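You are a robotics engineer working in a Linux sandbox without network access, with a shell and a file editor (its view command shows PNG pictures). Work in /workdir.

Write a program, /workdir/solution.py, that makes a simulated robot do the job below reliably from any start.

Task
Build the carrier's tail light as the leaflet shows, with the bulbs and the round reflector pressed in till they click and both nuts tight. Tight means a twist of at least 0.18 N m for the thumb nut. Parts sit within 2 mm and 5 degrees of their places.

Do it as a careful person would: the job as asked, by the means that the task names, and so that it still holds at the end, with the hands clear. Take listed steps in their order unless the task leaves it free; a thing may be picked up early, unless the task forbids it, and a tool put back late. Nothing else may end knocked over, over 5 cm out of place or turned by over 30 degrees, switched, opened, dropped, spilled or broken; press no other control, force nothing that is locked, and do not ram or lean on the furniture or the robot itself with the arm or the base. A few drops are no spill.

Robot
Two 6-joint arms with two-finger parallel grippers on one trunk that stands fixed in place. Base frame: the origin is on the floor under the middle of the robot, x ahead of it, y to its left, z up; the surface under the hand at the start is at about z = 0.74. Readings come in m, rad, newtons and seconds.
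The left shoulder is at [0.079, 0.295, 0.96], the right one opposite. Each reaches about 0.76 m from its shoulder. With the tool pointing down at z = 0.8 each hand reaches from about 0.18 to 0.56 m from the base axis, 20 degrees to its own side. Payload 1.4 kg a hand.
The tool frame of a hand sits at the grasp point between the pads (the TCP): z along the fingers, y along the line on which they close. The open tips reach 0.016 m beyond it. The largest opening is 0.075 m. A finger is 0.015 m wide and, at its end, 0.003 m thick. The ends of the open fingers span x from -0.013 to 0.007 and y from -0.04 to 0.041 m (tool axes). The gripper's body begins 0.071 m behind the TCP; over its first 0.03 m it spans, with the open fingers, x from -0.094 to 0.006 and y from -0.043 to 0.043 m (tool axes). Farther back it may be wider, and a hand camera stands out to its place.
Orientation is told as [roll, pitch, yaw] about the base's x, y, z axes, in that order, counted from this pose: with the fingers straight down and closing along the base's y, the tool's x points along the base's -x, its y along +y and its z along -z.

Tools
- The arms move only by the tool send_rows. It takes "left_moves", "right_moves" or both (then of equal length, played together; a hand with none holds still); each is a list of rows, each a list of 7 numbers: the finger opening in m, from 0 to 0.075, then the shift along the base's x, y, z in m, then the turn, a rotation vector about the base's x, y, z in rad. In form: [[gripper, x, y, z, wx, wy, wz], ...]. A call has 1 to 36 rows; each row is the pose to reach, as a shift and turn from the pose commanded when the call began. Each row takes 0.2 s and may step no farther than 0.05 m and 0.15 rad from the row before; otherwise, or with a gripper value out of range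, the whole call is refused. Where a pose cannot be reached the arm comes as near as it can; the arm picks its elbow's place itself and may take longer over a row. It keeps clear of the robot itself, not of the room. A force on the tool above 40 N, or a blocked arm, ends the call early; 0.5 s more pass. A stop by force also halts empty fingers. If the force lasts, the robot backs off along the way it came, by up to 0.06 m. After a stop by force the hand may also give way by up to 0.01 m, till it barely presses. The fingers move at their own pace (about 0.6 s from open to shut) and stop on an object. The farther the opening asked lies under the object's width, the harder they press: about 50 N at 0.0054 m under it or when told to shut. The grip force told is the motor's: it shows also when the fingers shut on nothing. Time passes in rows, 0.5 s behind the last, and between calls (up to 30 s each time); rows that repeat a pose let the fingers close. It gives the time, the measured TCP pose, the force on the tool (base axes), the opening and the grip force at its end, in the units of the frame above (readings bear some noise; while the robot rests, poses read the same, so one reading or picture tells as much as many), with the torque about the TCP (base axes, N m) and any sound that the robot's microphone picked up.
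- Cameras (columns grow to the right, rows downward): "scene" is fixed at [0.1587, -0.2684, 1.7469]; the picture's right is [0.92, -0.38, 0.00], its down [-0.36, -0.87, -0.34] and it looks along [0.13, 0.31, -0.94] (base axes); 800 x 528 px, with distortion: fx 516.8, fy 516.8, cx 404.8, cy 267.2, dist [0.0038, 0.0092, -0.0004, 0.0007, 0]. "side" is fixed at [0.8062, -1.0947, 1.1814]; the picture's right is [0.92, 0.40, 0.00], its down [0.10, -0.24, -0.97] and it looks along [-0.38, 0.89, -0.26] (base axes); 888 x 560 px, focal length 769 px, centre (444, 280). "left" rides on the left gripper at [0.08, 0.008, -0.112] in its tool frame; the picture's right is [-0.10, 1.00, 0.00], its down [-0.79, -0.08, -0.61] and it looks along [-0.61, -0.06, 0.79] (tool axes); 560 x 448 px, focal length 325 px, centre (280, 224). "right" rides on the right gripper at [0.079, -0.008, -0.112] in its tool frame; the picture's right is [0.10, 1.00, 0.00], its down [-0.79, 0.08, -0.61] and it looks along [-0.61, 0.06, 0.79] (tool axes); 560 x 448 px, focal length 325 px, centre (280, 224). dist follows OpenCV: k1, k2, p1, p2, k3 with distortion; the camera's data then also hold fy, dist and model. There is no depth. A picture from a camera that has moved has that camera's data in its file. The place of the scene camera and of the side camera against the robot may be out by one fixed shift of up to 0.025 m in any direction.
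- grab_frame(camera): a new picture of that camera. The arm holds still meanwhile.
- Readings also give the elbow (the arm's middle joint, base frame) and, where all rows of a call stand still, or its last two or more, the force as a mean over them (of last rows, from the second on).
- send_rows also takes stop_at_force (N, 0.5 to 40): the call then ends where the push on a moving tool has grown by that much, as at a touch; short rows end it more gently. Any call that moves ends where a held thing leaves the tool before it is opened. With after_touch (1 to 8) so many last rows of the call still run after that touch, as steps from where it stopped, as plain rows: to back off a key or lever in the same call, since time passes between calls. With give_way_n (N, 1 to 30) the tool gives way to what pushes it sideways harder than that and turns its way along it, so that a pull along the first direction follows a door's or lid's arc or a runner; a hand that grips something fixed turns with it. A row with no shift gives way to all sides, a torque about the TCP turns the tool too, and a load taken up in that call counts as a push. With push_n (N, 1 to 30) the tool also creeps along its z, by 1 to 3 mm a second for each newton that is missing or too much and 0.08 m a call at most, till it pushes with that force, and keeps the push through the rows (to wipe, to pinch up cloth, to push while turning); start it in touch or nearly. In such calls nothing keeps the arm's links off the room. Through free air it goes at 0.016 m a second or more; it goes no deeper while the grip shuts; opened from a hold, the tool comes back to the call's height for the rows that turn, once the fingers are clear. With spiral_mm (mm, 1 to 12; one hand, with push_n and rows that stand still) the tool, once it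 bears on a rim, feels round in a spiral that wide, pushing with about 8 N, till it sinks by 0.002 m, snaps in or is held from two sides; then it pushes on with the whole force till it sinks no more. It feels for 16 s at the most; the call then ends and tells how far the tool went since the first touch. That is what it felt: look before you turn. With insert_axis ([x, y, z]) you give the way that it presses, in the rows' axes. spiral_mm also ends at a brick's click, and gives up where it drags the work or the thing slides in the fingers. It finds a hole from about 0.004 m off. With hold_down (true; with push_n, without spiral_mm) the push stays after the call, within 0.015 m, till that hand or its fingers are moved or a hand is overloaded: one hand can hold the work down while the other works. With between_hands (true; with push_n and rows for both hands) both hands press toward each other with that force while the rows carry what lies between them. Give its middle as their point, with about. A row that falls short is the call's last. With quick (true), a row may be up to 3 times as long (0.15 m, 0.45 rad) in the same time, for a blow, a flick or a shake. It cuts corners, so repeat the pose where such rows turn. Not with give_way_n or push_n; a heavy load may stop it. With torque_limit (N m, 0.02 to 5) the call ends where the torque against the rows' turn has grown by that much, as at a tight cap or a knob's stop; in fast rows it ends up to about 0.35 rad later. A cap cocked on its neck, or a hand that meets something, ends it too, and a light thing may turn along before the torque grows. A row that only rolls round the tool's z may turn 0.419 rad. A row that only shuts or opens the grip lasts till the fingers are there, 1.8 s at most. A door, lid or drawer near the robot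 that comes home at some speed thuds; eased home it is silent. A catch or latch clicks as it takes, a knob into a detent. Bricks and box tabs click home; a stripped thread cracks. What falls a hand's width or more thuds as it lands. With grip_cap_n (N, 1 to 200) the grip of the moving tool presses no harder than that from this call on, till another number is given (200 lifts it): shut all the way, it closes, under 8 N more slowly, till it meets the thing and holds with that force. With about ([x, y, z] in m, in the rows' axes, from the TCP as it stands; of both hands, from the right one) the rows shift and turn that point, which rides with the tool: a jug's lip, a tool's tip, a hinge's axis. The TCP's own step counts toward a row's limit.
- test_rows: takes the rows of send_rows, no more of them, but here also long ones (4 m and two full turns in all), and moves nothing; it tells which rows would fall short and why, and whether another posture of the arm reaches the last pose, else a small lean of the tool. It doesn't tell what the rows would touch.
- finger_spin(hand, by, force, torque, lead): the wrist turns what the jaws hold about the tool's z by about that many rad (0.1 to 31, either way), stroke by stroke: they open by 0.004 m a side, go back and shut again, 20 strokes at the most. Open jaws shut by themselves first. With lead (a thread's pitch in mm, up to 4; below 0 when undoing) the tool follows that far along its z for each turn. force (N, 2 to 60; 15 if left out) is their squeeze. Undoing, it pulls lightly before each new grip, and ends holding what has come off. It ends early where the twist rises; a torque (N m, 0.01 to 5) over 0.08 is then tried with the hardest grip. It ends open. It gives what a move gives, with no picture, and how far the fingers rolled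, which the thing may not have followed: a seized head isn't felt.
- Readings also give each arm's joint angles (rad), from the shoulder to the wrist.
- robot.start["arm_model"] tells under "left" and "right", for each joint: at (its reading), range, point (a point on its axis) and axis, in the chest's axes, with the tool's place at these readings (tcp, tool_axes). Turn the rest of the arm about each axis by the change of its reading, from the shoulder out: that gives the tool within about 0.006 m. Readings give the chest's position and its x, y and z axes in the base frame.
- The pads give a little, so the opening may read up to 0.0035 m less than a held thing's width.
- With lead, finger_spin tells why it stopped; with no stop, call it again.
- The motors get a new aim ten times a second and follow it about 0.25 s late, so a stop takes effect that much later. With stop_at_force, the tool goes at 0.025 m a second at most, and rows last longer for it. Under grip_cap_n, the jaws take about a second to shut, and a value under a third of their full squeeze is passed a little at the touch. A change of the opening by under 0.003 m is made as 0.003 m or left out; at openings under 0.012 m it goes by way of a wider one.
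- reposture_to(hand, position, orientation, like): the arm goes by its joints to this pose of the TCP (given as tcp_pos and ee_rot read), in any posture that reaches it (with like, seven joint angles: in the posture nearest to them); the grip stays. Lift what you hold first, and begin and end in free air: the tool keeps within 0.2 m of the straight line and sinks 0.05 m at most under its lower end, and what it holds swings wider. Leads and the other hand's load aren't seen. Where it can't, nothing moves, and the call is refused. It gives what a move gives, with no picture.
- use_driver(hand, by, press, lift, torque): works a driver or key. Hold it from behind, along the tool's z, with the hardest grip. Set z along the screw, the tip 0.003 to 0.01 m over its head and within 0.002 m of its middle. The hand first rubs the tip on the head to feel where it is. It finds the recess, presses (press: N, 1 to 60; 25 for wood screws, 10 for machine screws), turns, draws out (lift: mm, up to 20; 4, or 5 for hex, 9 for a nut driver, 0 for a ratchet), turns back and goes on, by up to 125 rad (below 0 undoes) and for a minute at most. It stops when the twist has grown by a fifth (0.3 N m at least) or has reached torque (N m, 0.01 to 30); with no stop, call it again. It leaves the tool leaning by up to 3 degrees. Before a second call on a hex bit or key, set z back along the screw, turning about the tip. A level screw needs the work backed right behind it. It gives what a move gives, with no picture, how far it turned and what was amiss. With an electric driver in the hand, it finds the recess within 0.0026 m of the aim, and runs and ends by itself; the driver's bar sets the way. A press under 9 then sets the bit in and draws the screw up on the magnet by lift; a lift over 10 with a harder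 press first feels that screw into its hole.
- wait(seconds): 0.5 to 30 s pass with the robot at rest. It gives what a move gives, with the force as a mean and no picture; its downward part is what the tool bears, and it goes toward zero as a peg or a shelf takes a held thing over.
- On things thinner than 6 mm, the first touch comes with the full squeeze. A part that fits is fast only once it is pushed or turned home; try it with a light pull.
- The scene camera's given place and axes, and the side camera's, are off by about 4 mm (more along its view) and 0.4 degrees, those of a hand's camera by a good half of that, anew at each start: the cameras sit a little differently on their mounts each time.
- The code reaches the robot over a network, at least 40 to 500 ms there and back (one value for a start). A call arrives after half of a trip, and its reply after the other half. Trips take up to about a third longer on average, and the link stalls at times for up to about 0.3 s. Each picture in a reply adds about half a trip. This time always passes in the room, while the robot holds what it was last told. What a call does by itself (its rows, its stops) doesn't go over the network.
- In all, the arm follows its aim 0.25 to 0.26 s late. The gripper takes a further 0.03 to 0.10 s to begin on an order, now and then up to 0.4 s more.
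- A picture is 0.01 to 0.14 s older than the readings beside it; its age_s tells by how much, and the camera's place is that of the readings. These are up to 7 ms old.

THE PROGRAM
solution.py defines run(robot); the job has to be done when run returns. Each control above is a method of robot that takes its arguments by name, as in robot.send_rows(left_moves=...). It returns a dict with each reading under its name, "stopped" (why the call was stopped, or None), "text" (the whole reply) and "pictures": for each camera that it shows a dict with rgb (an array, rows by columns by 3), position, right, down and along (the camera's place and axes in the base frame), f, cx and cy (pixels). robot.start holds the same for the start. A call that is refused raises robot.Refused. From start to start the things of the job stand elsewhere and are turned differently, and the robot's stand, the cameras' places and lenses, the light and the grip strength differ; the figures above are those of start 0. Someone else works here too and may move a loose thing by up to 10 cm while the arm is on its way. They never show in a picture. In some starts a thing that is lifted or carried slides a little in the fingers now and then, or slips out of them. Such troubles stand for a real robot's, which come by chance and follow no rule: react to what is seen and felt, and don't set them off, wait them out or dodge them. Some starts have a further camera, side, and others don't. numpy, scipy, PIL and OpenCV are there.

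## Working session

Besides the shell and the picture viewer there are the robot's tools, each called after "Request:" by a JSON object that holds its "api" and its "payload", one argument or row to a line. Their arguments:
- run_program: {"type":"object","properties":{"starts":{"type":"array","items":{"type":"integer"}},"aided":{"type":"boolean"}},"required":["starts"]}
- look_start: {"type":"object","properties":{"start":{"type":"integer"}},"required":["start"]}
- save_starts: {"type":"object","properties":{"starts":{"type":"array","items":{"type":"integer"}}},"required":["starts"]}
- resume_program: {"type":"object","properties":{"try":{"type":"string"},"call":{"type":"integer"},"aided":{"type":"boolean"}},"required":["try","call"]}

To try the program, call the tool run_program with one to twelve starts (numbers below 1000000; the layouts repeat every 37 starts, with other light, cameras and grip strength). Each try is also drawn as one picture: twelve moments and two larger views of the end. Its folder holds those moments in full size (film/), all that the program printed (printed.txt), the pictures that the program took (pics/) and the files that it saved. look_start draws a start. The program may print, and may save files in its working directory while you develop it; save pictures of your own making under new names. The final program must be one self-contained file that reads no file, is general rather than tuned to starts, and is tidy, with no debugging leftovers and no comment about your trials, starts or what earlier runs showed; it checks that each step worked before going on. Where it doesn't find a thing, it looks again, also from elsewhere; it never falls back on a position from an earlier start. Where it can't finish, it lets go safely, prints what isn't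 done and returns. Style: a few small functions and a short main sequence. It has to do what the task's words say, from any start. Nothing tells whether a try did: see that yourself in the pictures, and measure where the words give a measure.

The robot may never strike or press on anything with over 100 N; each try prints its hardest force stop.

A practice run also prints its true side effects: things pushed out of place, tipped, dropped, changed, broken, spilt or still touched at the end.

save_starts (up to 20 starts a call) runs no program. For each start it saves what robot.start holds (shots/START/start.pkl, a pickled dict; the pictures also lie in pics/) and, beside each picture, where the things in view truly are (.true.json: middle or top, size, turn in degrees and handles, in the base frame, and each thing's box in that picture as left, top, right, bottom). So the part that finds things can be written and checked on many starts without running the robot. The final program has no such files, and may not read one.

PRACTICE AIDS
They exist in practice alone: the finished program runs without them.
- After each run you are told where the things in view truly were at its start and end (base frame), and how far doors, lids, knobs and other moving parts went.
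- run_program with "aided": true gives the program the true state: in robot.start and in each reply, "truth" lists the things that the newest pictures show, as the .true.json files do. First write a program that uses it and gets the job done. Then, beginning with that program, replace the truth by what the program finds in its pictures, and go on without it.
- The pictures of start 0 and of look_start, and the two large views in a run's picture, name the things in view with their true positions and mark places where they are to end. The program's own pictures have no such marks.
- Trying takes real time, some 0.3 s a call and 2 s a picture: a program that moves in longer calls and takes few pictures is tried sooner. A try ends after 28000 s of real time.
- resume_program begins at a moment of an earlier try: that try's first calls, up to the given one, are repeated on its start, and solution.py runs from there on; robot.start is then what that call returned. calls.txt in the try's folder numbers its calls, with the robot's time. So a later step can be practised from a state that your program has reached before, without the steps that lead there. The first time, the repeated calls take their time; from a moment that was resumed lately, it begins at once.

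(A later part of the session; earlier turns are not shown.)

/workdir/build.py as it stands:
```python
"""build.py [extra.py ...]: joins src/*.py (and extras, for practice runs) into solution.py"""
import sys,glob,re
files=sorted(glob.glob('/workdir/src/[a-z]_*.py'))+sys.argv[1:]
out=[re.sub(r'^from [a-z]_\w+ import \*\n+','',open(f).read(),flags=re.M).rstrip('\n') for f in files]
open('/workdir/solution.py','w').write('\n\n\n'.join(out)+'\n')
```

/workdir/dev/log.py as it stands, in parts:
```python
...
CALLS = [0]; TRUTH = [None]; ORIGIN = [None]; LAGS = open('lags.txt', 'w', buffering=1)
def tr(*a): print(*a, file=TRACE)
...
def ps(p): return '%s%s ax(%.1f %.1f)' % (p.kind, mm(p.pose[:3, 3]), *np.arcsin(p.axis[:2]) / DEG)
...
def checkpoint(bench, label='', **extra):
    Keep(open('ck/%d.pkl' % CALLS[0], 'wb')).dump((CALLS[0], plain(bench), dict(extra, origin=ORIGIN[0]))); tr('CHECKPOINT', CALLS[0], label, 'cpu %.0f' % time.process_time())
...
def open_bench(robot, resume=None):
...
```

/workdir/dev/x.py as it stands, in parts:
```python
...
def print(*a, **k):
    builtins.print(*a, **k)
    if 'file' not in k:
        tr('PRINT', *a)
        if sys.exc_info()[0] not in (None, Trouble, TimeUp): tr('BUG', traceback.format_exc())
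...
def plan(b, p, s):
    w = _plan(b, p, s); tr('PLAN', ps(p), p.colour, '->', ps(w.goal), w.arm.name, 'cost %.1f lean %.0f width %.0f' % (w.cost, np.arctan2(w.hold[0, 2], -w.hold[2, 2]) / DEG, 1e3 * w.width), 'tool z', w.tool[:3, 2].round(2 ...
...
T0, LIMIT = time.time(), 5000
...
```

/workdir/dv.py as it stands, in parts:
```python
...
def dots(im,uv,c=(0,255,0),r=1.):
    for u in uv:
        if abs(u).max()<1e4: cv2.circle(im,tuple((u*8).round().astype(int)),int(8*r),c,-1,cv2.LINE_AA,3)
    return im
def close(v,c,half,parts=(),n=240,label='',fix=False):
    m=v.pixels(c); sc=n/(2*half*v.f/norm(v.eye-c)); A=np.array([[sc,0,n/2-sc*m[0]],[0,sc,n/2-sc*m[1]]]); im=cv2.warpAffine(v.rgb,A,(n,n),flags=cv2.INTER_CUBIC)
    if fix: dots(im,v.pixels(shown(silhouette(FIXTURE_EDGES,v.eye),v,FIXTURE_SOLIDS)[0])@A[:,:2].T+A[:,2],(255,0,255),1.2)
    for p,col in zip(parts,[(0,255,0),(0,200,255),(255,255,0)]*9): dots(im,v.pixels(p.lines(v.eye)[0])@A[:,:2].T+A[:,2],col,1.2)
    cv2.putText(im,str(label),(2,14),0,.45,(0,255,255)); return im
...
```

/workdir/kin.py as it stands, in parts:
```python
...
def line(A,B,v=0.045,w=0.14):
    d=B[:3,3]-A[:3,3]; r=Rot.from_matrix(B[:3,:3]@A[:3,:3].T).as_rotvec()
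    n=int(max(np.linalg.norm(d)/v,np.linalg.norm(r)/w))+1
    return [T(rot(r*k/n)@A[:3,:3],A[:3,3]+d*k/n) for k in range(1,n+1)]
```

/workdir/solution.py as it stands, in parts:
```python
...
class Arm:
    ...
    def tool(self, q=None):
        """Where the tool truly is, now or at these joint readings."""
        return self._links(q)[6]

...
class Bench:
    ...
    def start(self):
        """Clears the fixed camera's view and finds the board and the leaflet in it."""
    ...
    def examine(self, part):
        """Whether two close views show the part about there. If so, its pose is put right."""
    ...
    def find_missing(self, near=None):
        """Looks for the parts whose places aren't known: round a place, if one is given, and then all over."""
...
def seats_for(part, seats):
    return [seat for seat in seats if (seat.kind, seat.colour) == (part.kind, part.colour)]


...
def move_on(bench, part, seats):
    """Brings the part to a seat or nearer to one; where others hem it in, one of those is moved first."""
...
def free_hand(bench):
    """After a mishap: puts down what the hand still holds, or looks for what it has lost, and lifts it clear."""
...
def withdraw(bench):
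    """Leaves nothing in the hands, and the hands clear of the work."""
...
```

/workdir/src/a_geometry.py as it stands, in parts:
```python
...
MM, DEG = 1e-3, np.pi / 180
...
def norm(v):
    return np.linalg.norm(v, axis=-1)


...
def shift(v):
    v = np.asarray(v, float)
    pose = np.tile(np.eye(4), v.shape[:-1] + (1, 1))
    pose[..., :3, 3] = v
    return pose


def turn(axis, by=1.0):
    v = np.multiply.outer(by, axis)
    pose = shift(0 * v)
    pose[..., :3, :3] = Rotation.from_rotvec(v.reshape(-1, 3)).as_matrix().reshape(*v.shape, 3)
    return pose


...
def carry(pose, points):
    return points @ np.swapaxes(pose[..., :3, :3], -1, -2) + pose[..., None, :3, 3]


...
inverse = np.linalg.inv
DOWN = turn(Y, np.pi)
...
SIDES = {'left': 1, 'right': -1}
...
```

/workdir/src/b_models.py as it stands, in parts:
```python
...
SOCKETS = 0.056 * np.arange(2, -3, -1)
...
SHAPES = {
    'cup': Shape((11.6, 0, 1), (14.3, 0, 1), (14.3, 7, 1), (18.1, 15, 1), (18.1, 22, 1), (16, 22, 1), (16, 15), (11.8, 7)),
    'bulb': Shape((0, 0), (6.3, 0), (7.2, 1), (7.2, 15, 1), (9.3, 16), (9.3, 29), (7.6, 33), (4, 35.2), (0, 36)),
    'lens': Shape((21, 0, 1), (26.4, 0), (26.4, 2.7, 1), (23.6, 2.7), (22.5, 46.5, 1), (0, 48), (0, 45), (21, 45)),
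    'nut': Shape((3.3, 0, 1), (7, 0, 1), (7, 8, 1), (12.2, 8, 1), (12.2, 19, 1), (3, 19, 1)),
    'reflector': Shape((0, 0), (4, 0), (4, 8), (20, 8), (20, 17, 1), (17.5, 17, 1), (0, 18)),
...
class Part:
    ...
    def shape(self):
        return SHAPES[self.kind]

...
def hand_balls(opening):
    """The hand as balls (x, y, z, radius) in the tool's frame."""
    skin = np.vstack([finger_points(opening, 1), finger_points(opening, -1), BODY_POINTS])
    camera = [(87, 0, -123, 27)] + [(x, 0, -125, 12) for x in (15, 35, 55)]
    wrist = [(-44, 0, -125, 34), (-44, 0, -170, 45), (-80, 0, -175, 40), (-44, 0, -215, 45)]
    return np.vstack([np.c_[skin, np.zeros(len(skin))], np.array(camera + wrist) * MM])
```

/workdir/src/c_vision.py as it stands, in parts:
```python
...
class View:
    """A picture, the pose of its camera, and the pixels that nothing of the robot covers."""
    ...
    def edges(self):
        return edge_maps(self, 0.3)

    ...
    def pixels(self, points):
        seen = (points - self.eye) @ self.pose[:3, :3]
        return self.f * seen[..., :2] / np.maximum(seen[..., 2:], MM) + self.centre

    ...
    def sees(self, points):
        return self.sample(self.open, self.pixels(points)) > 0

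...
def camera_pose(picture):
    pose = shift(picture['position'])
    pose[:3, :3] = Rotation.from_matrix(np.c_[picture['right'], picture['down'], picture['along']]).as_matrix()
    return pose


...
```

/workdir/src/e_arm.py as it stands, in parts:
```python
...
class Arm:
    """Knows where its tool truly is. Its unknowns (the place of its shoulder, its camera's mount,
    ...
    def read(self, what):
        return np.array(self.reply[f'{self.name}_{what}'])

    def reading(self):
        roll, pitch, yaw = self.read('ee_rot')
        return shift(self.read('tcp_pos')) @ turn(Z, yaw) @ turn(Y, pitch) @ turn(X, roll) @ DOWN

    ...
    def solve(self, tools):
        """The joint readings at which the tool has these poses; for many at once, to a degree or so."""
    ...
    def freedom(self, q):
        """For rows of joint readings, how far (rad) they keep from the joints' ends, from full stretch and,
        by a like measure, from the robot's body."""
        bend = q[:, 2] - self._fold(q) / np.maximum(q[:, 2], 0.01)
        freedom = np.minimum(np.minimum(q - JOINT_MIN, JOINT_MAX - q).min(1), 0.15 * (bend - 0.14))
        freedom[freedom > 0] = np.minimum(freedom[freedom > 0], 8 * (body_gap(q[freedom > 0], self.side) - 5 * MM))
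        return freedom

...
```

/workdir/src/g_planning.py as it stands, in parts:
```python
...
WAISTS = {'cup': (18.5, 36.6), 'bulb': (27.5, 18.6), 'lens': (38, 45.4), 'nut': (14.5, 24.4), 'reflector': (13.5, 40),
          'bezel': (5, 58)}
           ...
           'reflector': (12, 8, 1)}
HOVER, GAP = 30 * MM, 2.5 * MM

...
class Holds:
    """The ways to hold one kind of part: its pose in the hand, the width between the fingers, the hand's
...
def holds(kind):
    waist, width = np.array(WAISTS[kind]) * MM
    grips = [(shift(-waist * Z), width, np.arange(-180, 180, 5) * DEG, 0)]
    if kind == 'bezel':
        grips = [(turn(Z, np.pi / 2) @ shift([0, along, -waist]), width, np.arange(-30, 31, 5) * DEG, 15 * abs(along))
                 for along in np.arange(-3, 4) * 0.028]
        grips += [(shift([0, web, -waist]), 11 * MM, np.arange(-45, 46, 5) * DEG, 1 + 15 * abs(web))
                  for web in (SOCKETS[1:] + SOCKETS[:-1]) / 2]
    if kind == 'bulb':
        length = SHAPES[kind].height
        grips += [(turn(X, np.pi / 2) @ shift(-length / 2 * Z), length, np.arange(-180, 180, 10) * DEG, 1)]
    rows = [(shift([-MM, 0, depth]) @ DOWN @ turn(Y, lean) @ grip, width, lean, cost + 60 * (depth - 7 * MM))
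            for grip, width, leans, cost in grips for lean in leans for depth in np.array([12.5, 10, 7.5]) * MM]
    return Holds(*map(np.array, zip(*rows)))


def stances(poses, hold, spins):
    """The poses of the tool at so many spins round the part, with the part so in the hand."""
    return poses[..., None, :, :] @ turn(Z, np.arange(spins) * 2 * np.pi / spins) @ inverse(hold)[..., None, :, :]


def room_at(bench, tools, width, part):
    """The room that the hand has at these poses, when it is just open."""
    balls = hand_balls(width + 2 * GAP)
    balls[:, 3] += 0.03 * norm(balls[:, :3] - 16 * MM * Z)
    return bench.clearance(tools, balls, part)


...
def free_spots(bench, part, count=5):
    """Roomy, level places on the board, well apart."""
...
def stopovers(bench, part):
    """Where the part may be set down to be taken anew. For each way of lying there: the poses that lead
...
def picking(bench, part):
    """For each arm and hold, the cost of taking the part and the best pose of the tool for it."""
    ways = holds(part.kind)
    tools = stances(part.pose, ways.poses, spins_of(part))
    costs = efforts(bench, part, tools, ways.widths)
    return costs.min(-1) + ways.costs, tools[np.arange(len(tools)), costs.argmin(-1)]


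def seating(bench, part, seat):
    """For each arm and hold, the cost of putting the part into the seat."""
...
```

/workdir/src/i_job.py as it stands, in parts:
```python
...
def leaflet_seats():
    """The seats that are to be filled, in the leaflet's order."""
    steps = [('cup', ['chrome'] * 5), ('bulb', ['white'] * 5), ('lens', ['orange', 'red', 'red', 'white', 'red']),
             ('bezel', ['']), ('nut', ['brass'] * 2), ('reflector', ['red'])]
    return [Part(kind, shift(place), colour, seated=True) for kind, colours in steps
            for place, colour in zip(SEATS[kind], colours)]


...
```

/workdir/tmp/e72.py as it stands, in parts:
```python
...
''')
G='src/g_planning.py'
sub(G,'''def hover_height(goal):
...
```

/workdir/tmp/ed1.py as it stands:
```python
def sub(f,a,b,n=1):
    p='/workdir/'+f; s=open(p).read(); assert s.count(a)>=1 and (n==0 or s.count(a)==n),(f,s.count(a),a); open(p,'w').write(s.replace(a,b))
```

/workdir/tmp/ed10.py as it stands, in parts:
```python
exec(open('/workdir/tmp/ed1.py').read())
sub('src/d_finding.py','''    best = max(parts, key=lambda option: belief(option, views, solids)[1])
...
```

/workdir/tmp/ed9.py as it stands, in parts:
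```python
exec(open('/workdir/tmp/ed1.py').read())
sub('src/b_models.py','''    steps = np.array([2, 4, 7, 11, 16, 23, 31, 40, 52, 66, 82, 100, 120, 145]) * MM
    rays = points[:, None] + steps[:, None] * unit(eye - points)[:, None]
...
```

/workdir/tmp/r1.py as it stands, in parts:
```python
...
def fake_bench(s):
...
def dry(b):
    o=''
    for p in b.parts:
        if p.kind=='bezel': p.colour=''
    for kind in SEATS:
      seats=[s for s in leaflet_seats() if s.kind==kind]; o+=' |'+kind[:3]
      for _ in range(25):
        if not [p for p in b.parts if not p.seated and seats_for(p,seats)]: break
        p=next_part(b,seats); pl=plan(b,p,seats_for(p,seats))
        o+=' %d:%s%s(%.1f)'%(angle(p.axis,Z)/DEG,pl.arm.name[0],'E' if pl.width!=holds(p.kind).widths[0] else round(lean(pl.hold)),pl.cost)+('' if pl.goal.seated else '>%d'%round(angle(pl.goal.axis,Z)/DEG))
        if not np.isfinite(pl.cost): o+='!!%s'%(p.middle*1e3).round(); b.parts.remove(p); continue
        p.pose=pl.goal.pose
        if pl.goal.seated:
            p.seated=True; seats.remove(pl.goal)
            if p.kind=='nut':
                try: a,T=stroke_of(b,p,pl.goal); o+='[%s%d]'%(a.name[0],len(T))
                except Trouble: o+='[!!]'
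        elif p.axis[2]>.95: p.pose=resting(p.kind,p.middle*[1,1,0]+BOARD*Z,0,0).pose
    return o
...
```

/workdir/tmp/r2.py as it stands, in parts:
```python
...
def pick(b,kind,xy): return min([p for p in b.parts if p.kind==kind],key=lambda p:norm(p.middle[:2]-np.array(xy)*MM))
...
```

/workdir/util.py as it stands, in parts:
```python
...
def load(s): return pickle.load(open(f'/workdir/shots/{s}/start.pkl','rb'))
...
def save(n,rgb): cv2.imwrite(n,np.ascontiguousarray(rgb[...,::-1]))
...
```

View /workdir/shots/30/pics/000_side.png

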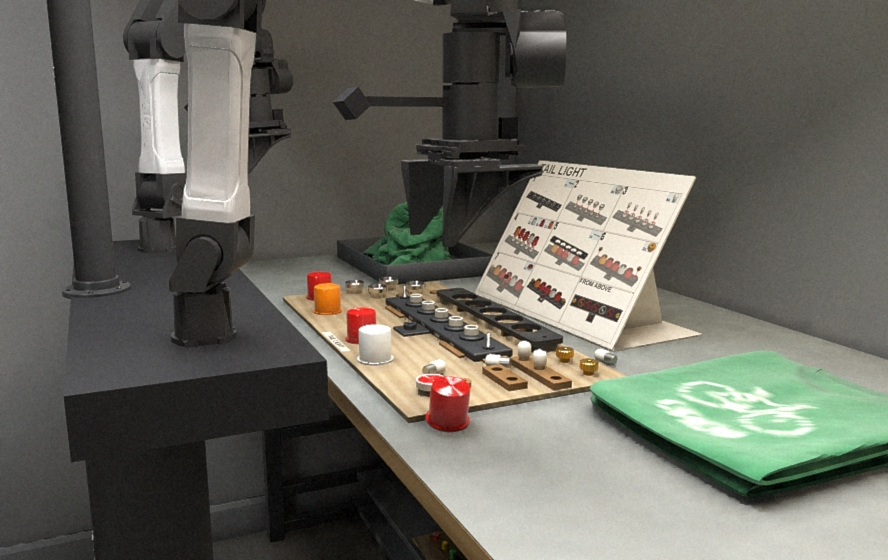

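```bash
cd /workdir && cat > tmp/c1.py <<'EOF'
from dv import *
import os
ims=[]
for s in range(0,40):
    S=load(s)
    if 'side' not in S['pictures']: continue
    for cam in ('side','scene'):
      pic=S['pictures'][cam]; v=View(pic,camera_pose(pic))
      for name in SIDES:
        c=camera_pose(S['pictures'][name])
        if not v.sees(c[:3,3]): continue
        if len(ims)>=12: break
        if cam=='side' and name=='left': continue
        im=close(v,c[:3,3],.06,n=300,label='%d %s %s'%(s,cam,name))
        im=np.clip((im/255.)**.55*255,0,255).astype(np.uint8)
        m=v.pixels(c[:3,3]); sc=300/(2*.06*v.f/norm(v.eye-c[:3,3]))
        B=np.array(list(itertools.product((-.015,.015),(-.012,.012),(-.026,-.002))))
        dots(im,(v.pixels(carry(c,B))-m)*sc+150,(0,255,0),1.5); dots(im,np.array([[150.,150]]),(255,0,0),2)
        ims.append(im)
save('tmp/show.png',sheet(ims,4)) if False else cv2.imwrite('tmp/show.png',np.vstack([np.hstack(ims[k:k+4]) for k in range(0,12,4)])[...,::-1])
EOF
./py tmp/c1.py
```

```text
(no output)
```

View /workdir/tmp/show.png

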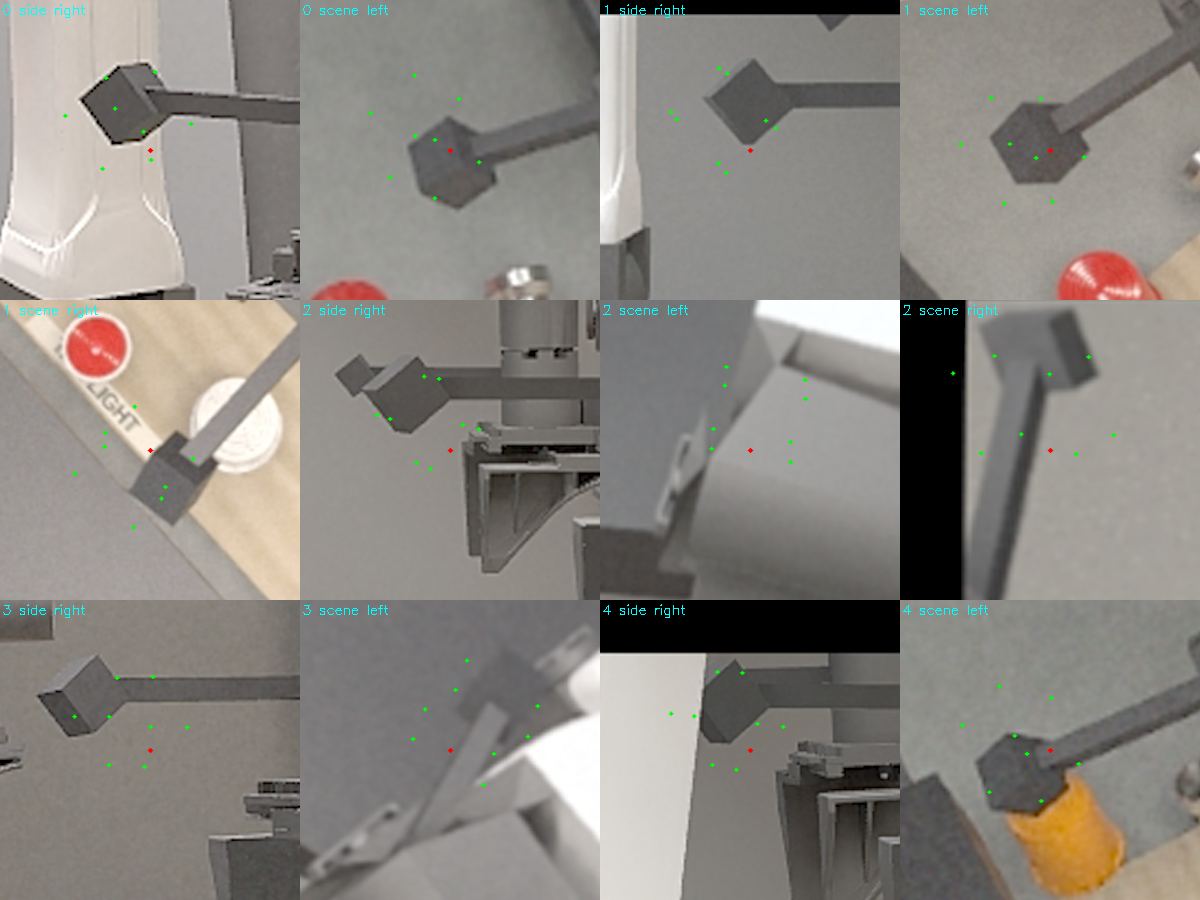

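```bash
cd /workdir && cat > tmp/c2.py <<'EOF'
from dv import *
ims=[]
for s in (1,3):
    S=load(s); pic=S['pictures']['side']; v=View(pic,camera_pose(pic))
    class F: start=S
    a=Arm(F,'right'); T=a.reading()
    xs=np.arange(130,-130,-.4)*MM; zs=np.arange(-190,40,.4)*MM
    P=np.stack(np.meshgrid(xs,[0],zs,indexing='ij'),-1)[:,0].swapaxes(0,1)
    uv=v.pixels(carry(T,P.reshape(-1,3))).reshape(*P.shape[:2],2).astype(np.float32)
    im=cv2.remap(v.rgb,uv,None,cv2.INTER_CUBIC); im=np.clip((im/255.)**.55*255,0,255).astype(np.uint8)
    for k in range(0,650,50): cv2.line(im,(k+25,0),(k+25,575),(0,255,255),1) if 0 else cv2.putText(im,'%d'%round(130-.4*(k+25)),(k+15,570),0,.35,(255,255,0))
    for k in range(0,575,50): cv2.putText(im,'%d'%round(-190+.4*(k+25)),(0,k+28),0,.35,(255,255,0))
    for x in range(25,650,50):
        for y in range(25,575,50): cv2.circle(im,(x,y),1,(255,0,0),-1)
    print(s,(inverse(T)@v.pose)[:3,3].round(2),a.mount[:3,3]*1e3)
    ims.append(im)
cv2.imwrite('tmp/show.png',np.hstack(ims)[...,::-1])
EOF
./py tmp/c2.py
```

```text
1 [ 0.1 -0.7 -0.2] [  79.7   -7.7 -113.2]
3 [ 0.4 -0.7 -0.1] [  79.    -7.9 -113.6]
```

View /workdir/tmp/show.png

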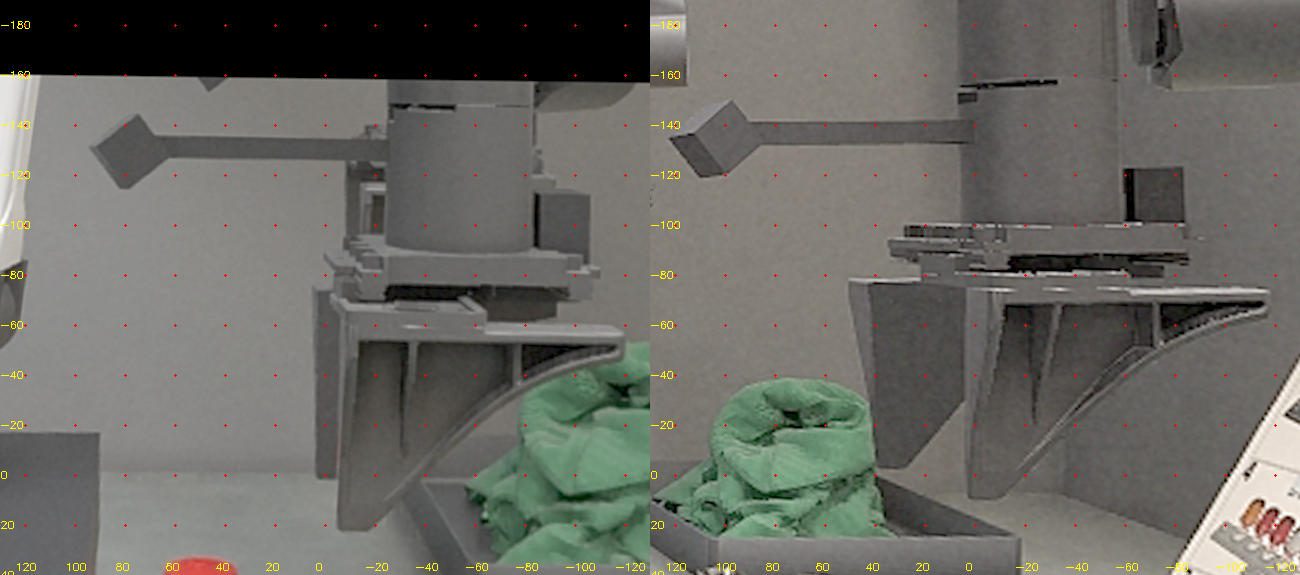

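```bash
cd /workdir && ./py - <<'EOF'
exec(open('/workdir/tmp/ed1.py').read())
sub('src/b_models.py','camera = [(87, 0, -123, 27)] + [(x, 0, -125, 12) for x in (15, 35, 55)]','camera = [(88, y, -123, 17) for y in (-8, 8)] + [(x, 0, -124, 10) for x in (15, 35, 55)]')
EOF
timeout 560 ./py tmp/r1.py 032_start30 029_start9 6 33 26
```

```text
032_start30 27s 120MB  |cup 0:l0(0.3) 0:l5(0.3) 0:l-25(0.7) 0:l-30(1.1) 0:l-50(3.4)>0 0:r0(0.1) |bul 0:r0(1.2) 0:r0(1.2) 89:r-70(4.6)>10 0:l0(1.2) 88:r55(5.1)>10 0:r0(1.2) 89:r90(7.0)>90 89:r-55(4.0)>0 0:l5(1.5) |len 0:r0(0.2) 0:l5(0.4) 0:l0(0.3) 0:r0(0.1) 11:r0(0.3) |bez 0:r25(3.1) |nut 0:r0(0.5)[r26] 0:r-25(2.2)>0 0:l0(0.3)[l23] |ref 0:r5(0.6)
029_start9 33s 123MB  |cup 0:l0(0.1) 0:l0(0.2) 0:l10(0.6) 0:l-30(1.2) 24:l-40(1.7) |bul 0:r0(1.1) 88:r-65(4.3)>5 0:l0(1.1) 90:r-100(6.0)>90 89:r-55(3.5)>0 0:r0(1.1) 80:l180(inf)>80!![ 154. -238.  747.] 88:l180(inf)>89!![-219. -166.  748.] |len 0:r-5(0.1) 0:r0(0.2) 0:l5(0.3) 0:l0(0.2) 0:r0(0.1) |bez 0:r20(1.7) |nut 0:r-45(2.3)>0 0:l0(0.2)[l23] 64:r-100(4.3)>90 89:r-50(2.4)>0 0:r0(0.3)[r27] |ref 0:r5(0.6)
6 32s 123MB  |cup 0:l5(0.2) 0:l5(0.4) 0:l15(0.7) 0:l-30(1.1) 0:l-50(2.9)>0 0:r-20(0.5) |bul 0:r5(2.1) 87:l55(4.4)>5 0:l0(1.2) 88:l45(4.2)>0 0:l5(1.6) 90:r-90(8.4)>90 89:r-50(5.3)>0 0:l10(2.9) 90:r90(12.5)>90 89:r-55(5.8)>0 0:r15(3.4) |len 0:l10(0.5) 0:r10(0.5) 0:r-25(0.9) 0:l5(0.3) 0:l-25(0.9) |bez 0:l30(inf)>0!![ 97.   0. 764.] |nut 0:r-45(2.3)>0 0:l0(0.3)[l17] 0:l180(inf)>0!![ 232. -227.  750.] |ref 24:r15(0.9)
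33 21s 127MB  |cup 0:l0(0.1) 0:l0(0.3) 0:l10(0.6) 0:l-35(1.4) 21:l-35(1.4) |bul 0:r0(1.1) 0:r0(1.2) 89:l45(3.3)>0 0:l0(1.1) 89:r-55(3.4)>0 0:r0(1.2) 84:r-60(4.2)>0 0:l0(1.2) |len 0:l0(0.2) 0:r-10(0.2) 0:r0(0.2) 0:r0(0.3) 0:l0(0.3) |bez 0:r25(3.1) |nut 0:r0(0.5)[r26] 179:l180(inf)>180!![ 174. -244.  749.] |ref 24:r-15(0.7)
26 20s 127MB  |cup 0:l5(0.2) 0:l-35(1.3) 0:l-30(1.2) 21:l0(0.3) |bul 0:r10(0.8) 86:r-55(3.4)>0 0:l0(1.2) 92:r40(5.8)>0 0:l10(2.3) 88:r45(8.5)>5 0:l10(2.4) |len 0:l-25(0.8) 0:l10(0.6) 0:l10(0.5) 0:l0(0.2) 12:l-35(1.5) |bez 0:lE(18.5)>0 0:l0(3.3) |nut 0:r-35(2.3)>0 0:l0(0.3)[l19] 0:r-40(2.6)>0 0:r0(0.6)[r8] |ref 17:r20(1.1)
```

```bash
cd /workdir && timeout 560 ./py tmp/r2.py; ./py - <<'EOF'
import cv2,numpy as np
ims=[]
for s in (9,6,33,26):
    im=cv2.imread(f'/workdir/shots/{s}/pics/000_scene.png'); 
    ims.append(im)
cv2.imwrite('/workdir/tmp/show.png',np.vstack([np.hstack(ims[:2]),np.hstack(ims[2:])]))
EOF
```

```text
bulb [ 154. -238.  747.] axis [-0.8  0.6  0.2] base [-430.   75.    0.] zeros [array([19., 26., 32.]), array([92., 10., 47.])]
  near [('nut', array([76., -9.,  2.])), ('nut', array([ -8., -64.,  12.]))]
  w19 left n 1680 room ok 52 limits ok 87 free 0 above 0 both 0 best room of free -1000.0 best freedom of roomy -0.021
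  w19 right n 1680 room ok 52 limits ok 577 free 380 above 376 both 0 best room of free -2.5 best freedom of roomy -0.021
  w36 left n 1404 room ok 0 limits ok 216 free 0 above 0 both 0 best room of free -1000.0 best freedom of roomy -9.000
  w36 right n 1404 room ok 0 limits ok 0 free 0 above 0 both 0 best room of free -1000.0 best freedom of roomy -9.000
bulb [-219. -166.  748.] axis [-0.2  1.   0. ] base [-430.   75.    0.] zeros [array([19., 26., 32.]), array([92., 10., 47.])]
  near [('lens', array([ 75., -16.,  24.]))]
  w19 left n 1638 room ok 95 limits ok 289 free 39 above 39 both 0 best room of free -5.3 best freedom of roomy -0.040
  w19 right n 1638 room ok 95 limits ok 1106 free 385 above 335 both 0 best room of free -2.5 best freedom of roomy -0.018
  w36 left n 1404 room ok 36 limits ok 216 free 0 above 0 both 0 best room of free -1000.0 best freedom of roomy -0.067
  w36 right n 1404 room ok 36 limits ok 0 free 0 above 0 both 0 best room of free -1000.0 best freedom of roomy -1.008
bezel [ 97.   0. 764.] axis [0. 0. 1.] base [-535.  -30.    0.] zeros [array([ 6., -1., 72.]), array([ 40.,   5., -24.])]
  near []
  w58 left n 546 room ok 546 limits ok 431 free 0 above 0 both 0 best room of free -1000.0 best freedom of roomy -0.021
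  w58 right n 546 room ok 546 limits ok 381 free 0 above 0 both 0 best room of free -1000.0 best freedom of roomy -0.021
  w11 left n 456 room ok 294 limits ok 144 free 28 above 26 both 26 best room of free 7.2 best freedom of roomy 0.145
  w11 right n 456 room ok 294 limits ok 144 free 13 above 12 both 12 best room of free 6.5 best freedom of roomy 0.105
nut [ 232. -227.  750.] axis [ 0. -0.  1.] base [-535.  -30.    0.] zeros [array([ 6., -1., 72.]), array([ 40.,   5., -24.])]
  near []
  w24 left n 2700 room ok 1259 limits ok 1256 free 0 above 0 both 0 best room of free -1000.0 best freedom of roomy -0.021
  w24 right n 2700 room ok 1259 limits ok 1268 free 11 above 11 both 0 best room of free -25.2 best freedom of roomy -0.021
[np.float64(0.27327932638444385), np.float64(0.052003891390331555), 0.075, 0.21, np.float64(0.006724604745392803), 0, np.float64(0.8755544995085385), 1.7200000000000002]
nut [ 174. -244.  749.] axis [-0.  0. -1.] base [-460.   30.    0.] zeros [array([-43., -16., -17.]), array([-43.,  -8.,   8.])]
  near [('nut', array([-82.,  12.,  10.]))]
  w24 left n 2700 room ok 205 limits ok 1354 free 0 above 0 both 0 best room of free -1000.0 best freedom of roomy -0.021
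  w24 right n 2700 room ok 205 limits ok 1389 free 340 above 332 both 2 best room of free -1.5 best freedom of roomy 0.048
```

View /workdir/tmp/show.png

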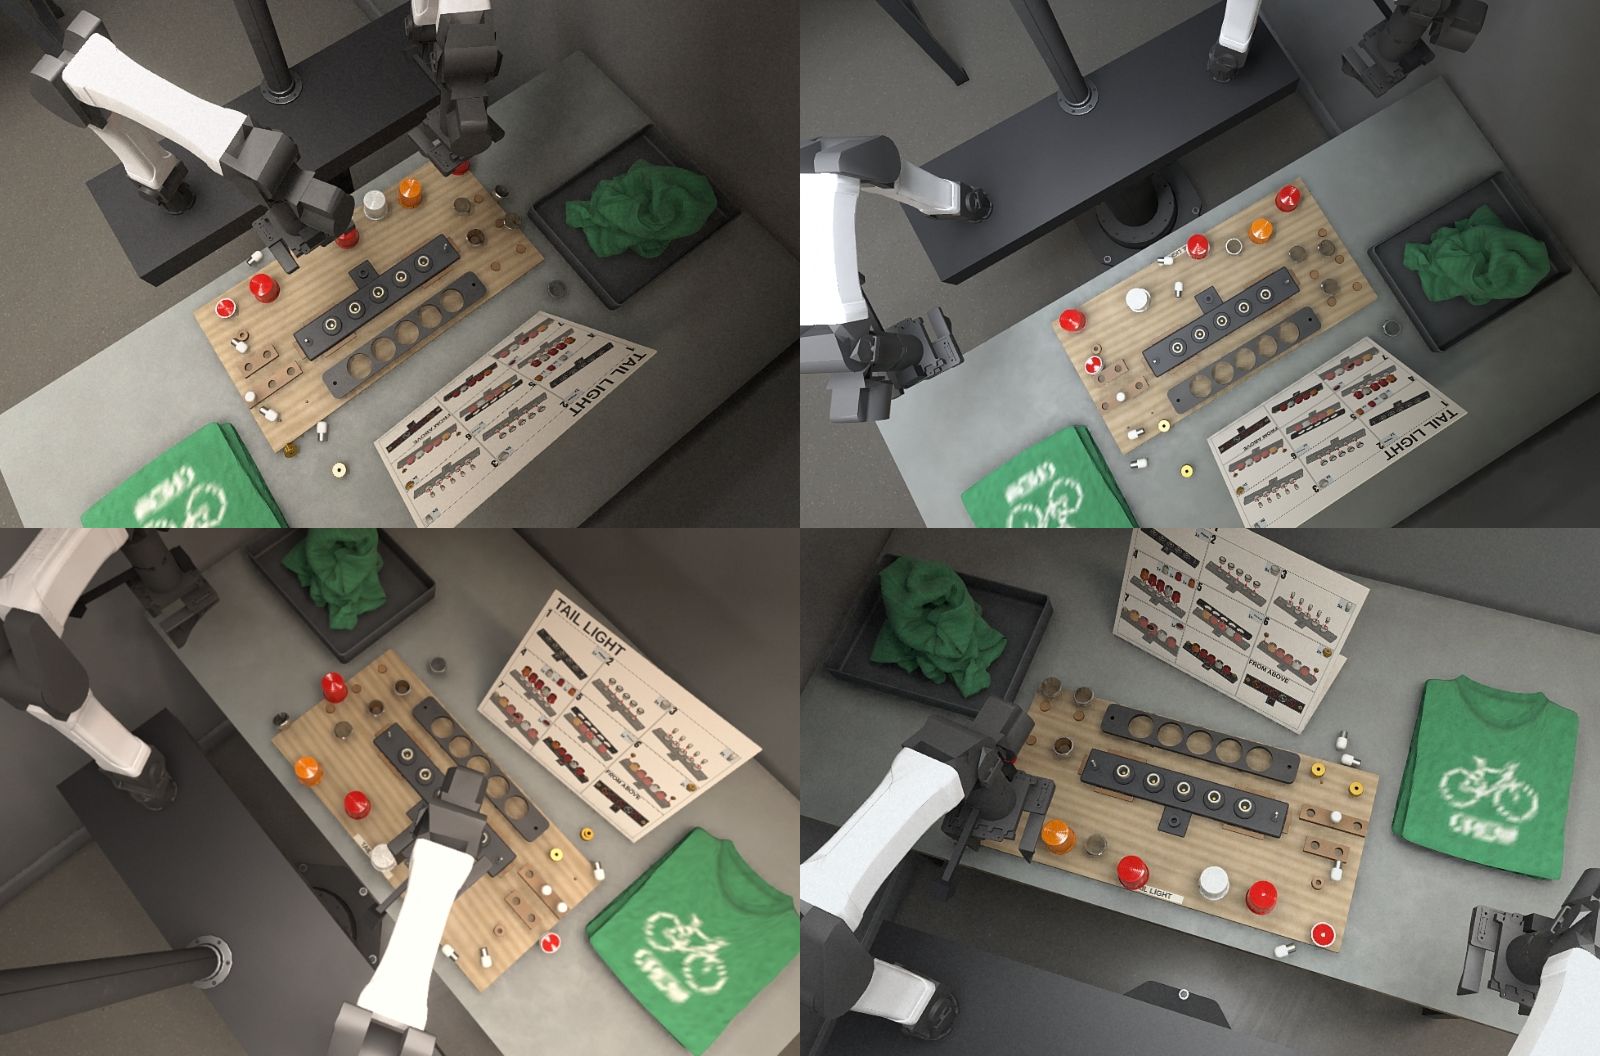

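```bash
cd /workdir && cat > tmp/r4.py <<'EOF'
exec(open('tmp/r2.py').read().split("if sys.argv[0].endswith('r2.py')")[0])
b=fake_bench(6); b.parts=[p for p in b.parts if p.kind not in('cup','bulb','lens')]; p=pick(b,'nut',(232,-227)); a=b.arms[1]
print('errors',a.errors[:6]*1e3)
for cant in (0,15,20,25,30,35,40,45):
  for sg in (1,-1):
    leans=np.arange(-70,71,2.5)*DEG
    H=shift([-MM,0,12.5*MM])@DOWN@turn(Y,leans)@turn(X,sg*cant*DEG)@shift(-14.5*MM*Z)
    T=stances(p.pose,H,72); sh=T.shape[:2]; T=T.reshape(-1,4,4); q=a.solve(T); f=np.minimum(a.freedom(q),a.freedom(a.solve(shift(HOVER*Z)@T))); ok=np.flatnonzero(f>0)
    r=room_at(b,T[ok],.026,p) if len(ok) else np.zeros(0); g=ok[r>-.001]
    if len(g):
        k=g[f[g].argmax()]; print(sg*cant,len(g),'lean',leans[k//72]/DEG,'free %.3f'%f[k],'q',q[k].round(2).tolist(),'room %.1f'%(1e3*r[ok==k][0]))
    else: print(sg*cant,'none',len(ok),np.r_[-1,r].max()*1e3)
p=pick(b,'bezel',(0,0)); print(free_spots(b,p)); t,_=picking(b,p); ways=holds('bezel')
for poses,put,re in stopovers(b,p):
    k=np.isfinite(t); print('put finite',np.isfinite(put).any(1).sum(),'both',(np.isfinite(put).any(1)&k).sum(),'retake',np.isfinite(re).sum(), sorted(set((ways.leans[k.any(0)]/DEG).round())), sorted(set((ways.leans[np.isfinite(put).any((0,1))&(ways.widths<.02)]/DEG).round())))
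print([(o.kind,(o.middle*1e3).round()) for o in b.parts])
print(np.isfinite(seating(b,p,[s for s in leaflet_seats() if s.kind=='bezel'][0])).sum())
EOF
./py tmp/r4.py
```

```text
errors [  4.6   7.5   0.1  -1.2 -13.   -0.3]
0 none 62 -18.115362
0 none 62 -18.115362
15 none 70 -13.355275
-15 none 70 -13.255378
20 none 76 -7.568678
-20 none 76 -8.432432
25 none 88 -2.2898521
-25 none 88 -8.456608
30 none 105 -2.2122037
-30 none 105 -3.4639444
35 none 131 -2.9627454
-35 none 131 -1.7596344
40 none 173 -3.4202707
-40 none 185 -1.4029042
45 none 276 -1.5148417
-45 none 287 -1.5186564
[array([-0.1,  0. ,  0.7]), array([-0.1,  0.1,  0.7]), array([-0.2, -0.1,  0.7])]
put finite 188 both 0 retake 188 [np.float64(30.0), np.float64(35.0), np.float64(40.0), np.float64(45.0)] [np.float64(-25.0), np.float64(-20.0), np.float64(-15.0), np.float64(-10.0), np.float64(-5.0), np.float64(0.0), np.float64(5.0), np.float64(10.0), np.float64(15.0), np.float64(20.0), np.float64(25.0)]
put finite 149 both 0 retake 149 [np.float64(30.0), np.float64(35.0), np.float64(40.0), np.float64(45.0)] [np.float64(-40.0), np.float64(-35.0), np.float64(-30.0), np.float64(-25.0), np.float64(-20.0), np.float64(-15.0), np.float64(-10.0), np.float64(-5.0), np.float64(0.0), np.float64(5.0), np.float64(10.0), np.float64(15.0), np.float64(20.0), np.float64(25.0)]
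put finite 177 both 0 retake 177 [np.float64(30.0), np.float64(35.0), np.float64(40.0), np.float64(45.0)] [np.float64(-25.0), np.float64(-20.0), np.float64(-15.0), np.float64(-10.0), np.float64(-5.0), np.float64(0.0), np.float64(5.0), np.float64(10.0), np.float64(15.0), np.float64(20.0), np.float64(25.0)]
[('bezel', array([ 97.,   0., 764.])), ('reflector', array([ -59., -288.,  759.])), ('nut', array([ 127., -221.,  759.])), ('nut', array([ 232., -227.,  750.]))]
191
```

```bash
cd /workdir && ./py - <<'EOF'
exec(open('/workdir/tmp/ed1.py').read())
sub('src/g_planning.py','''    waist, width = np.array(WAISTS[kind]) * MM
    grips = [(shift(-waist * Z), width, np.arange(-180, 180, 5) * DEG, 0)]
    if kind == 'bezel':
        grips = [(turn(Z, np.pi / 2) @ shift([0, along, -waist]), width, np.arange(-30, 31, 5) * DEG, 15 * abs(along))
                 for along in np.arange(-3, 4) * 0.028]
        grips += [(shift([0, web, -waist]), 11 * MM, np.arange(-45, 46, 5) * DEG, 1 + 15 * abs(web))
                  for web in (SOCKETS[1:] + SOCKETS[:-1]) / 2]
    if kind == 'bulb':
        length = SHAPES[kind].height
        grips += [(turn(X, np.pi / 2) @ shift(-length / 2 * Z), length, np.arange(-180, 180, 10) * DEG, 1)]
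    rows = [(shift([-MM, 0, depth]) @ DOWN @ turn(Y, lean) @ grip, width, lean, cost + 60 * (depth - 7 * MM))
            for grip, width, leans, cost in grips for lean in leans for depth in np.array([12.5, 10, 7.5]) * MM]
    return Holds(*map(np.array, zip(*rows)))
''','''    waist, width = np.array(WAISTS[kind]) * MM
    grips = [(shift(-waist * Z), width, range(-180, 180, 5), 0)]
    if kind == 'bezel':  # across it, or by a web between two of its holes
        grips = [(turn(Z, np.pi / 2) @ shift([0, along, -waist]), width, range(-30, 31, 5), 15 * abs(along))
                 for along in np.arange(-3, 4) * 0.028]
        grips += [(shift([0, web, -6 * MM]), 11 * MM, range(-45, 46, 5), 1 + 15 * abs(web))
                  for web in (SOCKETS[1:] + SOCKETS[:-1]) / 2]
    if kind == 'bulb':  # by its ends, or by its base
        grips += [(turn(X, np.pi / 2) @ shift(-18 * MM * Z), 36 * MM, range(-180, 180, 10), 1),
                  (shift(-8 * MM * Z), 14.4 * MM, range(-180, 180, 10), 1)]
    if kind == 'nut':  # upside down, or aslant across its head
        grips += [(shift(-10.5 * MM * Z), width, range(120, 241, 5), 0)]
        grips += [(turn(X, cant * DEG) @ shift(-waist * Z), 26.6 * MM, range(-50, 51, 5), 4) for cant in (-30, 30)]
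    rows = [(shift(np.array([x, 0, z]) * MM) @ DOWN @ turn(Y, lean * DEG) @ grip, width, lean * DEG, cost + extra)
            for grip, width, leans, cost in grips for lean in leans
            for x, z, extra in ((-1, 12.5, 0.33), (-1, 10, 0.18), (-1, 7.5, 0.03), (0.5 + 3 * np.sign(np.sin(2 * lean * DEG)), 13, 1.5))]
    return Holds(*map(np.array, zip(*rows)))
''')
EOF
cat > tmp/r5.py <<'EOF'
from dv import *
w=holds('cup'); 
for ln in (-40,40):
    for k in np.flatnonzero(abs(w.leans/DEG-ln)<1): print(ln,(w.poses[k,:3,3]*1e3),'%.1f'%(1e3*carry(inverse(w.poses[k]),hand_balls(.04)[:156,:3])[:,2].min()))
w=holds('bulb'); 
for ln in (-130,-50,50,130):
    for k in np.flatnonzero((abs(w.leans/DEG-ln)<1)&(w.widths==w.widths[0])): print(ln,carry(w.poses[k],.0275*Z)[0]*1e3,'lying: %.1f'%(1e3*(-abs(carry(inverse(w.poses[k]),hand_balls(.04)[:6,:3])[:,0]).max())))
EOF
./py tmp/r5.py
```

```text
-40 [-12.9   0.   26.7] 12.6
-40 [-12.9   0.   24.2] 10.7
-40 [-12.9   0.   21.7] 8.8
-40 [-14.4   0.   27.2] 14.0
40 [10.9  0.  26.7] 10.7
40 [10.9  0.  24.2] 8.8
40 [10.9  0.  21.7] 6.8
40 [15.4  0.  27.2] 14.0
-130 [-1.   0.  12.5] lying: -5.9
-130 [-1.  0. 10.] lying: -7.8
-130 [-1.   0.   7.5] lying: -9.7
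-130 [ 3.5  0.  13. ] lying: -8.4
-50 [-1.   0.  12.5] lying: -7.8
-50 [-1.  0. 10.] lying: -9.7
-50 [-1.   0.   7.5] lying: -11.7
-50 [-2.5  0.  13. ] lying: -8.4
50 [-1.   0.  12.5] lying: -5.9
50 [-1.  0. 10.] lying: -7.8
50 [-1.   0.   7.5] lying: -9.7
50 [ 3.5  0.  13. ] lying: -8.4
130 [-1.   0.  12.5] lying: -7.8
130 [-1.  0. 10.] lying: -9.7
130 [-1.   0.   7.5] lying: -11.7
130 [-2.5  0.  13. ] lying: -8.4
```

```bash
cd /workdir && ./py - <<'EOF'
exec(open('/workdir/tmp/ed1.py').read())
sub('src/g_planning.py','''            for grip, width, leans, cost in grips for lean in leans
            for x, z, extra in ((-1, 12.5, 0.33), (-1, 10, 0.18), (-1, 7.5, 0.03), (0.5 + 3 * np.sign(np.sin(2 * lean * DEG)), 13, 1.5))]
''','''            for grip, width, leans, cost in grips for lean in leans for x, z, extra in PAD_SPOTS]
''')
sub('src/g_planning.py','''HOVER, GAP =''','''# Where on the pads a part may be held (x and z in mm), and the cost of being so near their edges.
PAD_SPOTS = (-1, 7.5, 0.03), (-1, 10, 0.18), (-1, 12.5, 0.33), (3.5, 13, 2), (-2.5, 13, 2)
HOVER, GAP =''')
sub('tmp/r1.py',"'E' if pl.width!=holds(p.kind).widths[0] else round(lean(pl.hold))","('w%.0f'%(pl.width*1e3) if pl.width!=holds(p.kind).widths[0] else '')+' %d'%round(lean(pl.hold))+('c' if min(abs(carry(pl.hold,np.outer([WAISTS[p.kind][0],10.5],MM*Z))[:,2]-.013))<1e-5 else '')")
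EOF
(timeout 560 ./py tmp/r1.py 032_start30 029_start9 26 & timeout 560 ./py tmp/r1.py 6 33; wait)
```

```text
032_start30 69s 187MB  |cup 0:l 0(0.3) 0:l 5(0.3) 0:l -25(0.7) 0:l -30(1.1) 0:l -50(3.4)>0 0:r 0(0.1) |bul 0:r 0(1.2) 0:r 0(1.2) 89:r -70(4.6)>10 0:l 0(1.2) 88:r 55(5.1)>10 0:r 0(1.2) 89:r 90(7.0)>90 89:r -55(4.0)>0 0:l 5(1.5) |len 0:r 0(0.2) 0:l 5(0.4) 0:l 0(0.3) 0:r 0(0.1) 11:r 0(0.3) |bez 0:r 25(3.1) |nut 0:r 0(0.5)[r26] 0:r -25(2.2)>0 0:l 0(0.3)[l23] |ref 0:r 5(0.6)
6 92s 177MB  |cup 0:l 5(0.2) 0:l 5(0.4) 0:l 15(0.7) 0:l -30(1.1) 0:l -50(2.9)>0 0:r -20(0.5) |bul 0:r 5(2.1) 87:l 55(4.4)>5 0:l 0(1.2) 88:l 45(4.2)>0 0:l 5(1.6) 90:r -90(8.4)>90 89:r -50(5.3)>0 0:l 10(2.9) 90:rw14 90(10.4)>90 89:r -55(5.8)>0 0:r 15(3.4) |len 0:l 10(0.5) 0:r 10(0.5) 0:r -25(0.9) 0:l 5(0.3) 0:l -25(0.9) |bez 0:lw11 -45(9.9)>0 0:l 0(3.9) |nut 0:r -45(2.4)>0 0:l 0(0.3)[l17] 0:rw27 -50c(14.7)>8 0:r 0(0.5)[r9] |ref 24:r 15(0.9)
33 61s 189MB  |cup 0:l 0(0.1) 0:l 0(0.3) 0:l 10(0.6) 0:l -35(1.4) 21:l -35(1.4) |bul 0:r 0(1.1) 0:r 0(1.2) 89:l 45(3.3)>0 0:l 0(1.1) 89:r -55(3.4)>0 0:r 0(1.2) 84:r -60(4.2)>0 0:l 0(1.2) |len 0:l 0(0.2) 0:r -10(0.2) 0:r 0(0.2) 0:r 0(0.3) 0:l 0(0.3) |bez 0:r 25(3.1) |nut 0:r 0(0.5)[r26] 179:r -145c(9.5)>90 89:l -55(2.4)>0 0:l 0(0.3)[l23] |ref 24:r -15(0.7)
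029_start9 99s 195MB  |cup 0:l 0(0.1) 0:l 0(0.2) 0:l 10(0.6) 0:l -30(1.2) 24:l -40(1.7) |bul 0:r 0(1.1) 88:r -65(4.3)>5 0:l 0(1.1) 90:r -100(6.0)>90 89:r -55(3.5)>0 0:r 0(1.1) 80:r 45c(7.4)>0 0:r 0(1.1) 88:rw14 90c(12.4)>90 89:r -55(3.6)>0 0:r 0(1.2) |len 0:r -5(0.1) 0:r 0(0.2) 0:l 5(0.3) 0:l 0(0.2) 0:r 0(0.1) |bez 0:r 20(1.7) |nut 0:r -45(2.3)>0 0:l 0(0.2)[l23] 64:r -100(4.3)>90 89:r -50(2.4)>0 0:r 0(0.3)[r27] |ref 0:r 5(0.6)
26 58s 195MB  |cup 0:l 5(0.2) 0:l -35(1.3) 0:l -30(1.2) 21:l 0(0.3) |bul 0:r 10(0.8) 86:r -55(3.4)>0 0:l 0(1.2) 92:r 40(5.8)>0 0:l 10(2.3) 88:r 45c(7.9)>5 0:l 10(2.4) |len 0:l -25(0.8) 0:l 10(0.6) 0:l 10(0.5) 0:l 0(0.2) 12:l -35(1.5) |bez 0:lw11 -45(9.2)>0 0:l 0(3.3) |nut 0:r -35(2.3)>0 0:l 0(0.3)[l19] 0:r -40(2.6)>0 0:r 0(0.6)[r8] |ref 17:r 20(1.1)
```

```bash
cd /workdir
cat > dev/hard.py <<'EOF'
LIMIT = 1500
def run(robot):
    b = open_bench(robot); b.start(); b.find_missing(); S = leaflet_seats()
    hard = sorted([(picking(b, p)[0].min(), k, p) for k, p in enumerate(b.parts)], key=lambda o: -o[0])
    tr('HARD', [('%.1f' % c, ps(p)) for c, _, p in hard[:6]])
    for c, _, part in hard[:3]:
        if c < 2.2 or part not in b.parts: continue
        sort, upset = (part.kind, part.colour), False
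        others = [p for p in b.parts if p is not part and (p.kind, p.colour) == sort]
        for attempt in range(6):
            if time.time() - T0 > LIMIT: return print('time up')
            checkpoint(b, part.kind)
            try:
                if upset: free_hand(b)
                upset = False
                mine = [p for p in b.parts if (p.kind, p.colour) == sort and all(norm(p.middle - o.middle) > .01 for o in others)]
                if not mine: print('lost', sort); break
                part = mine[0]
                if not b.examine(part):
                    b.parts.remove(part); b.find_missing(part.middle); continue
                if plan(b, part, seats_for(part, S)).goal.seated: print('now easy', ps(part), 'after', attempt); break
                move_on(b, part, S)
            except Exception as trouble:
                print(f'trying again: {trouble}')
                upset, b.snags = True, [*b.snags, b.arm.tool()][-4:] if part.mishaps else []
                for item in filter(None, (part, b.held)): item.mishaps += 1
    withdraw(b)
    tr('END calls', CALLS[0], 'cpu %.0f real %.0f' % (time.process_time(), time.time() - T0))
EOF
./py build.py dev/log.py dev/x.py dev/hard.py && ./py -c "import ast;ast.parse(open('/workdir/solution.py').read())"
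```

```text
(no output)
```

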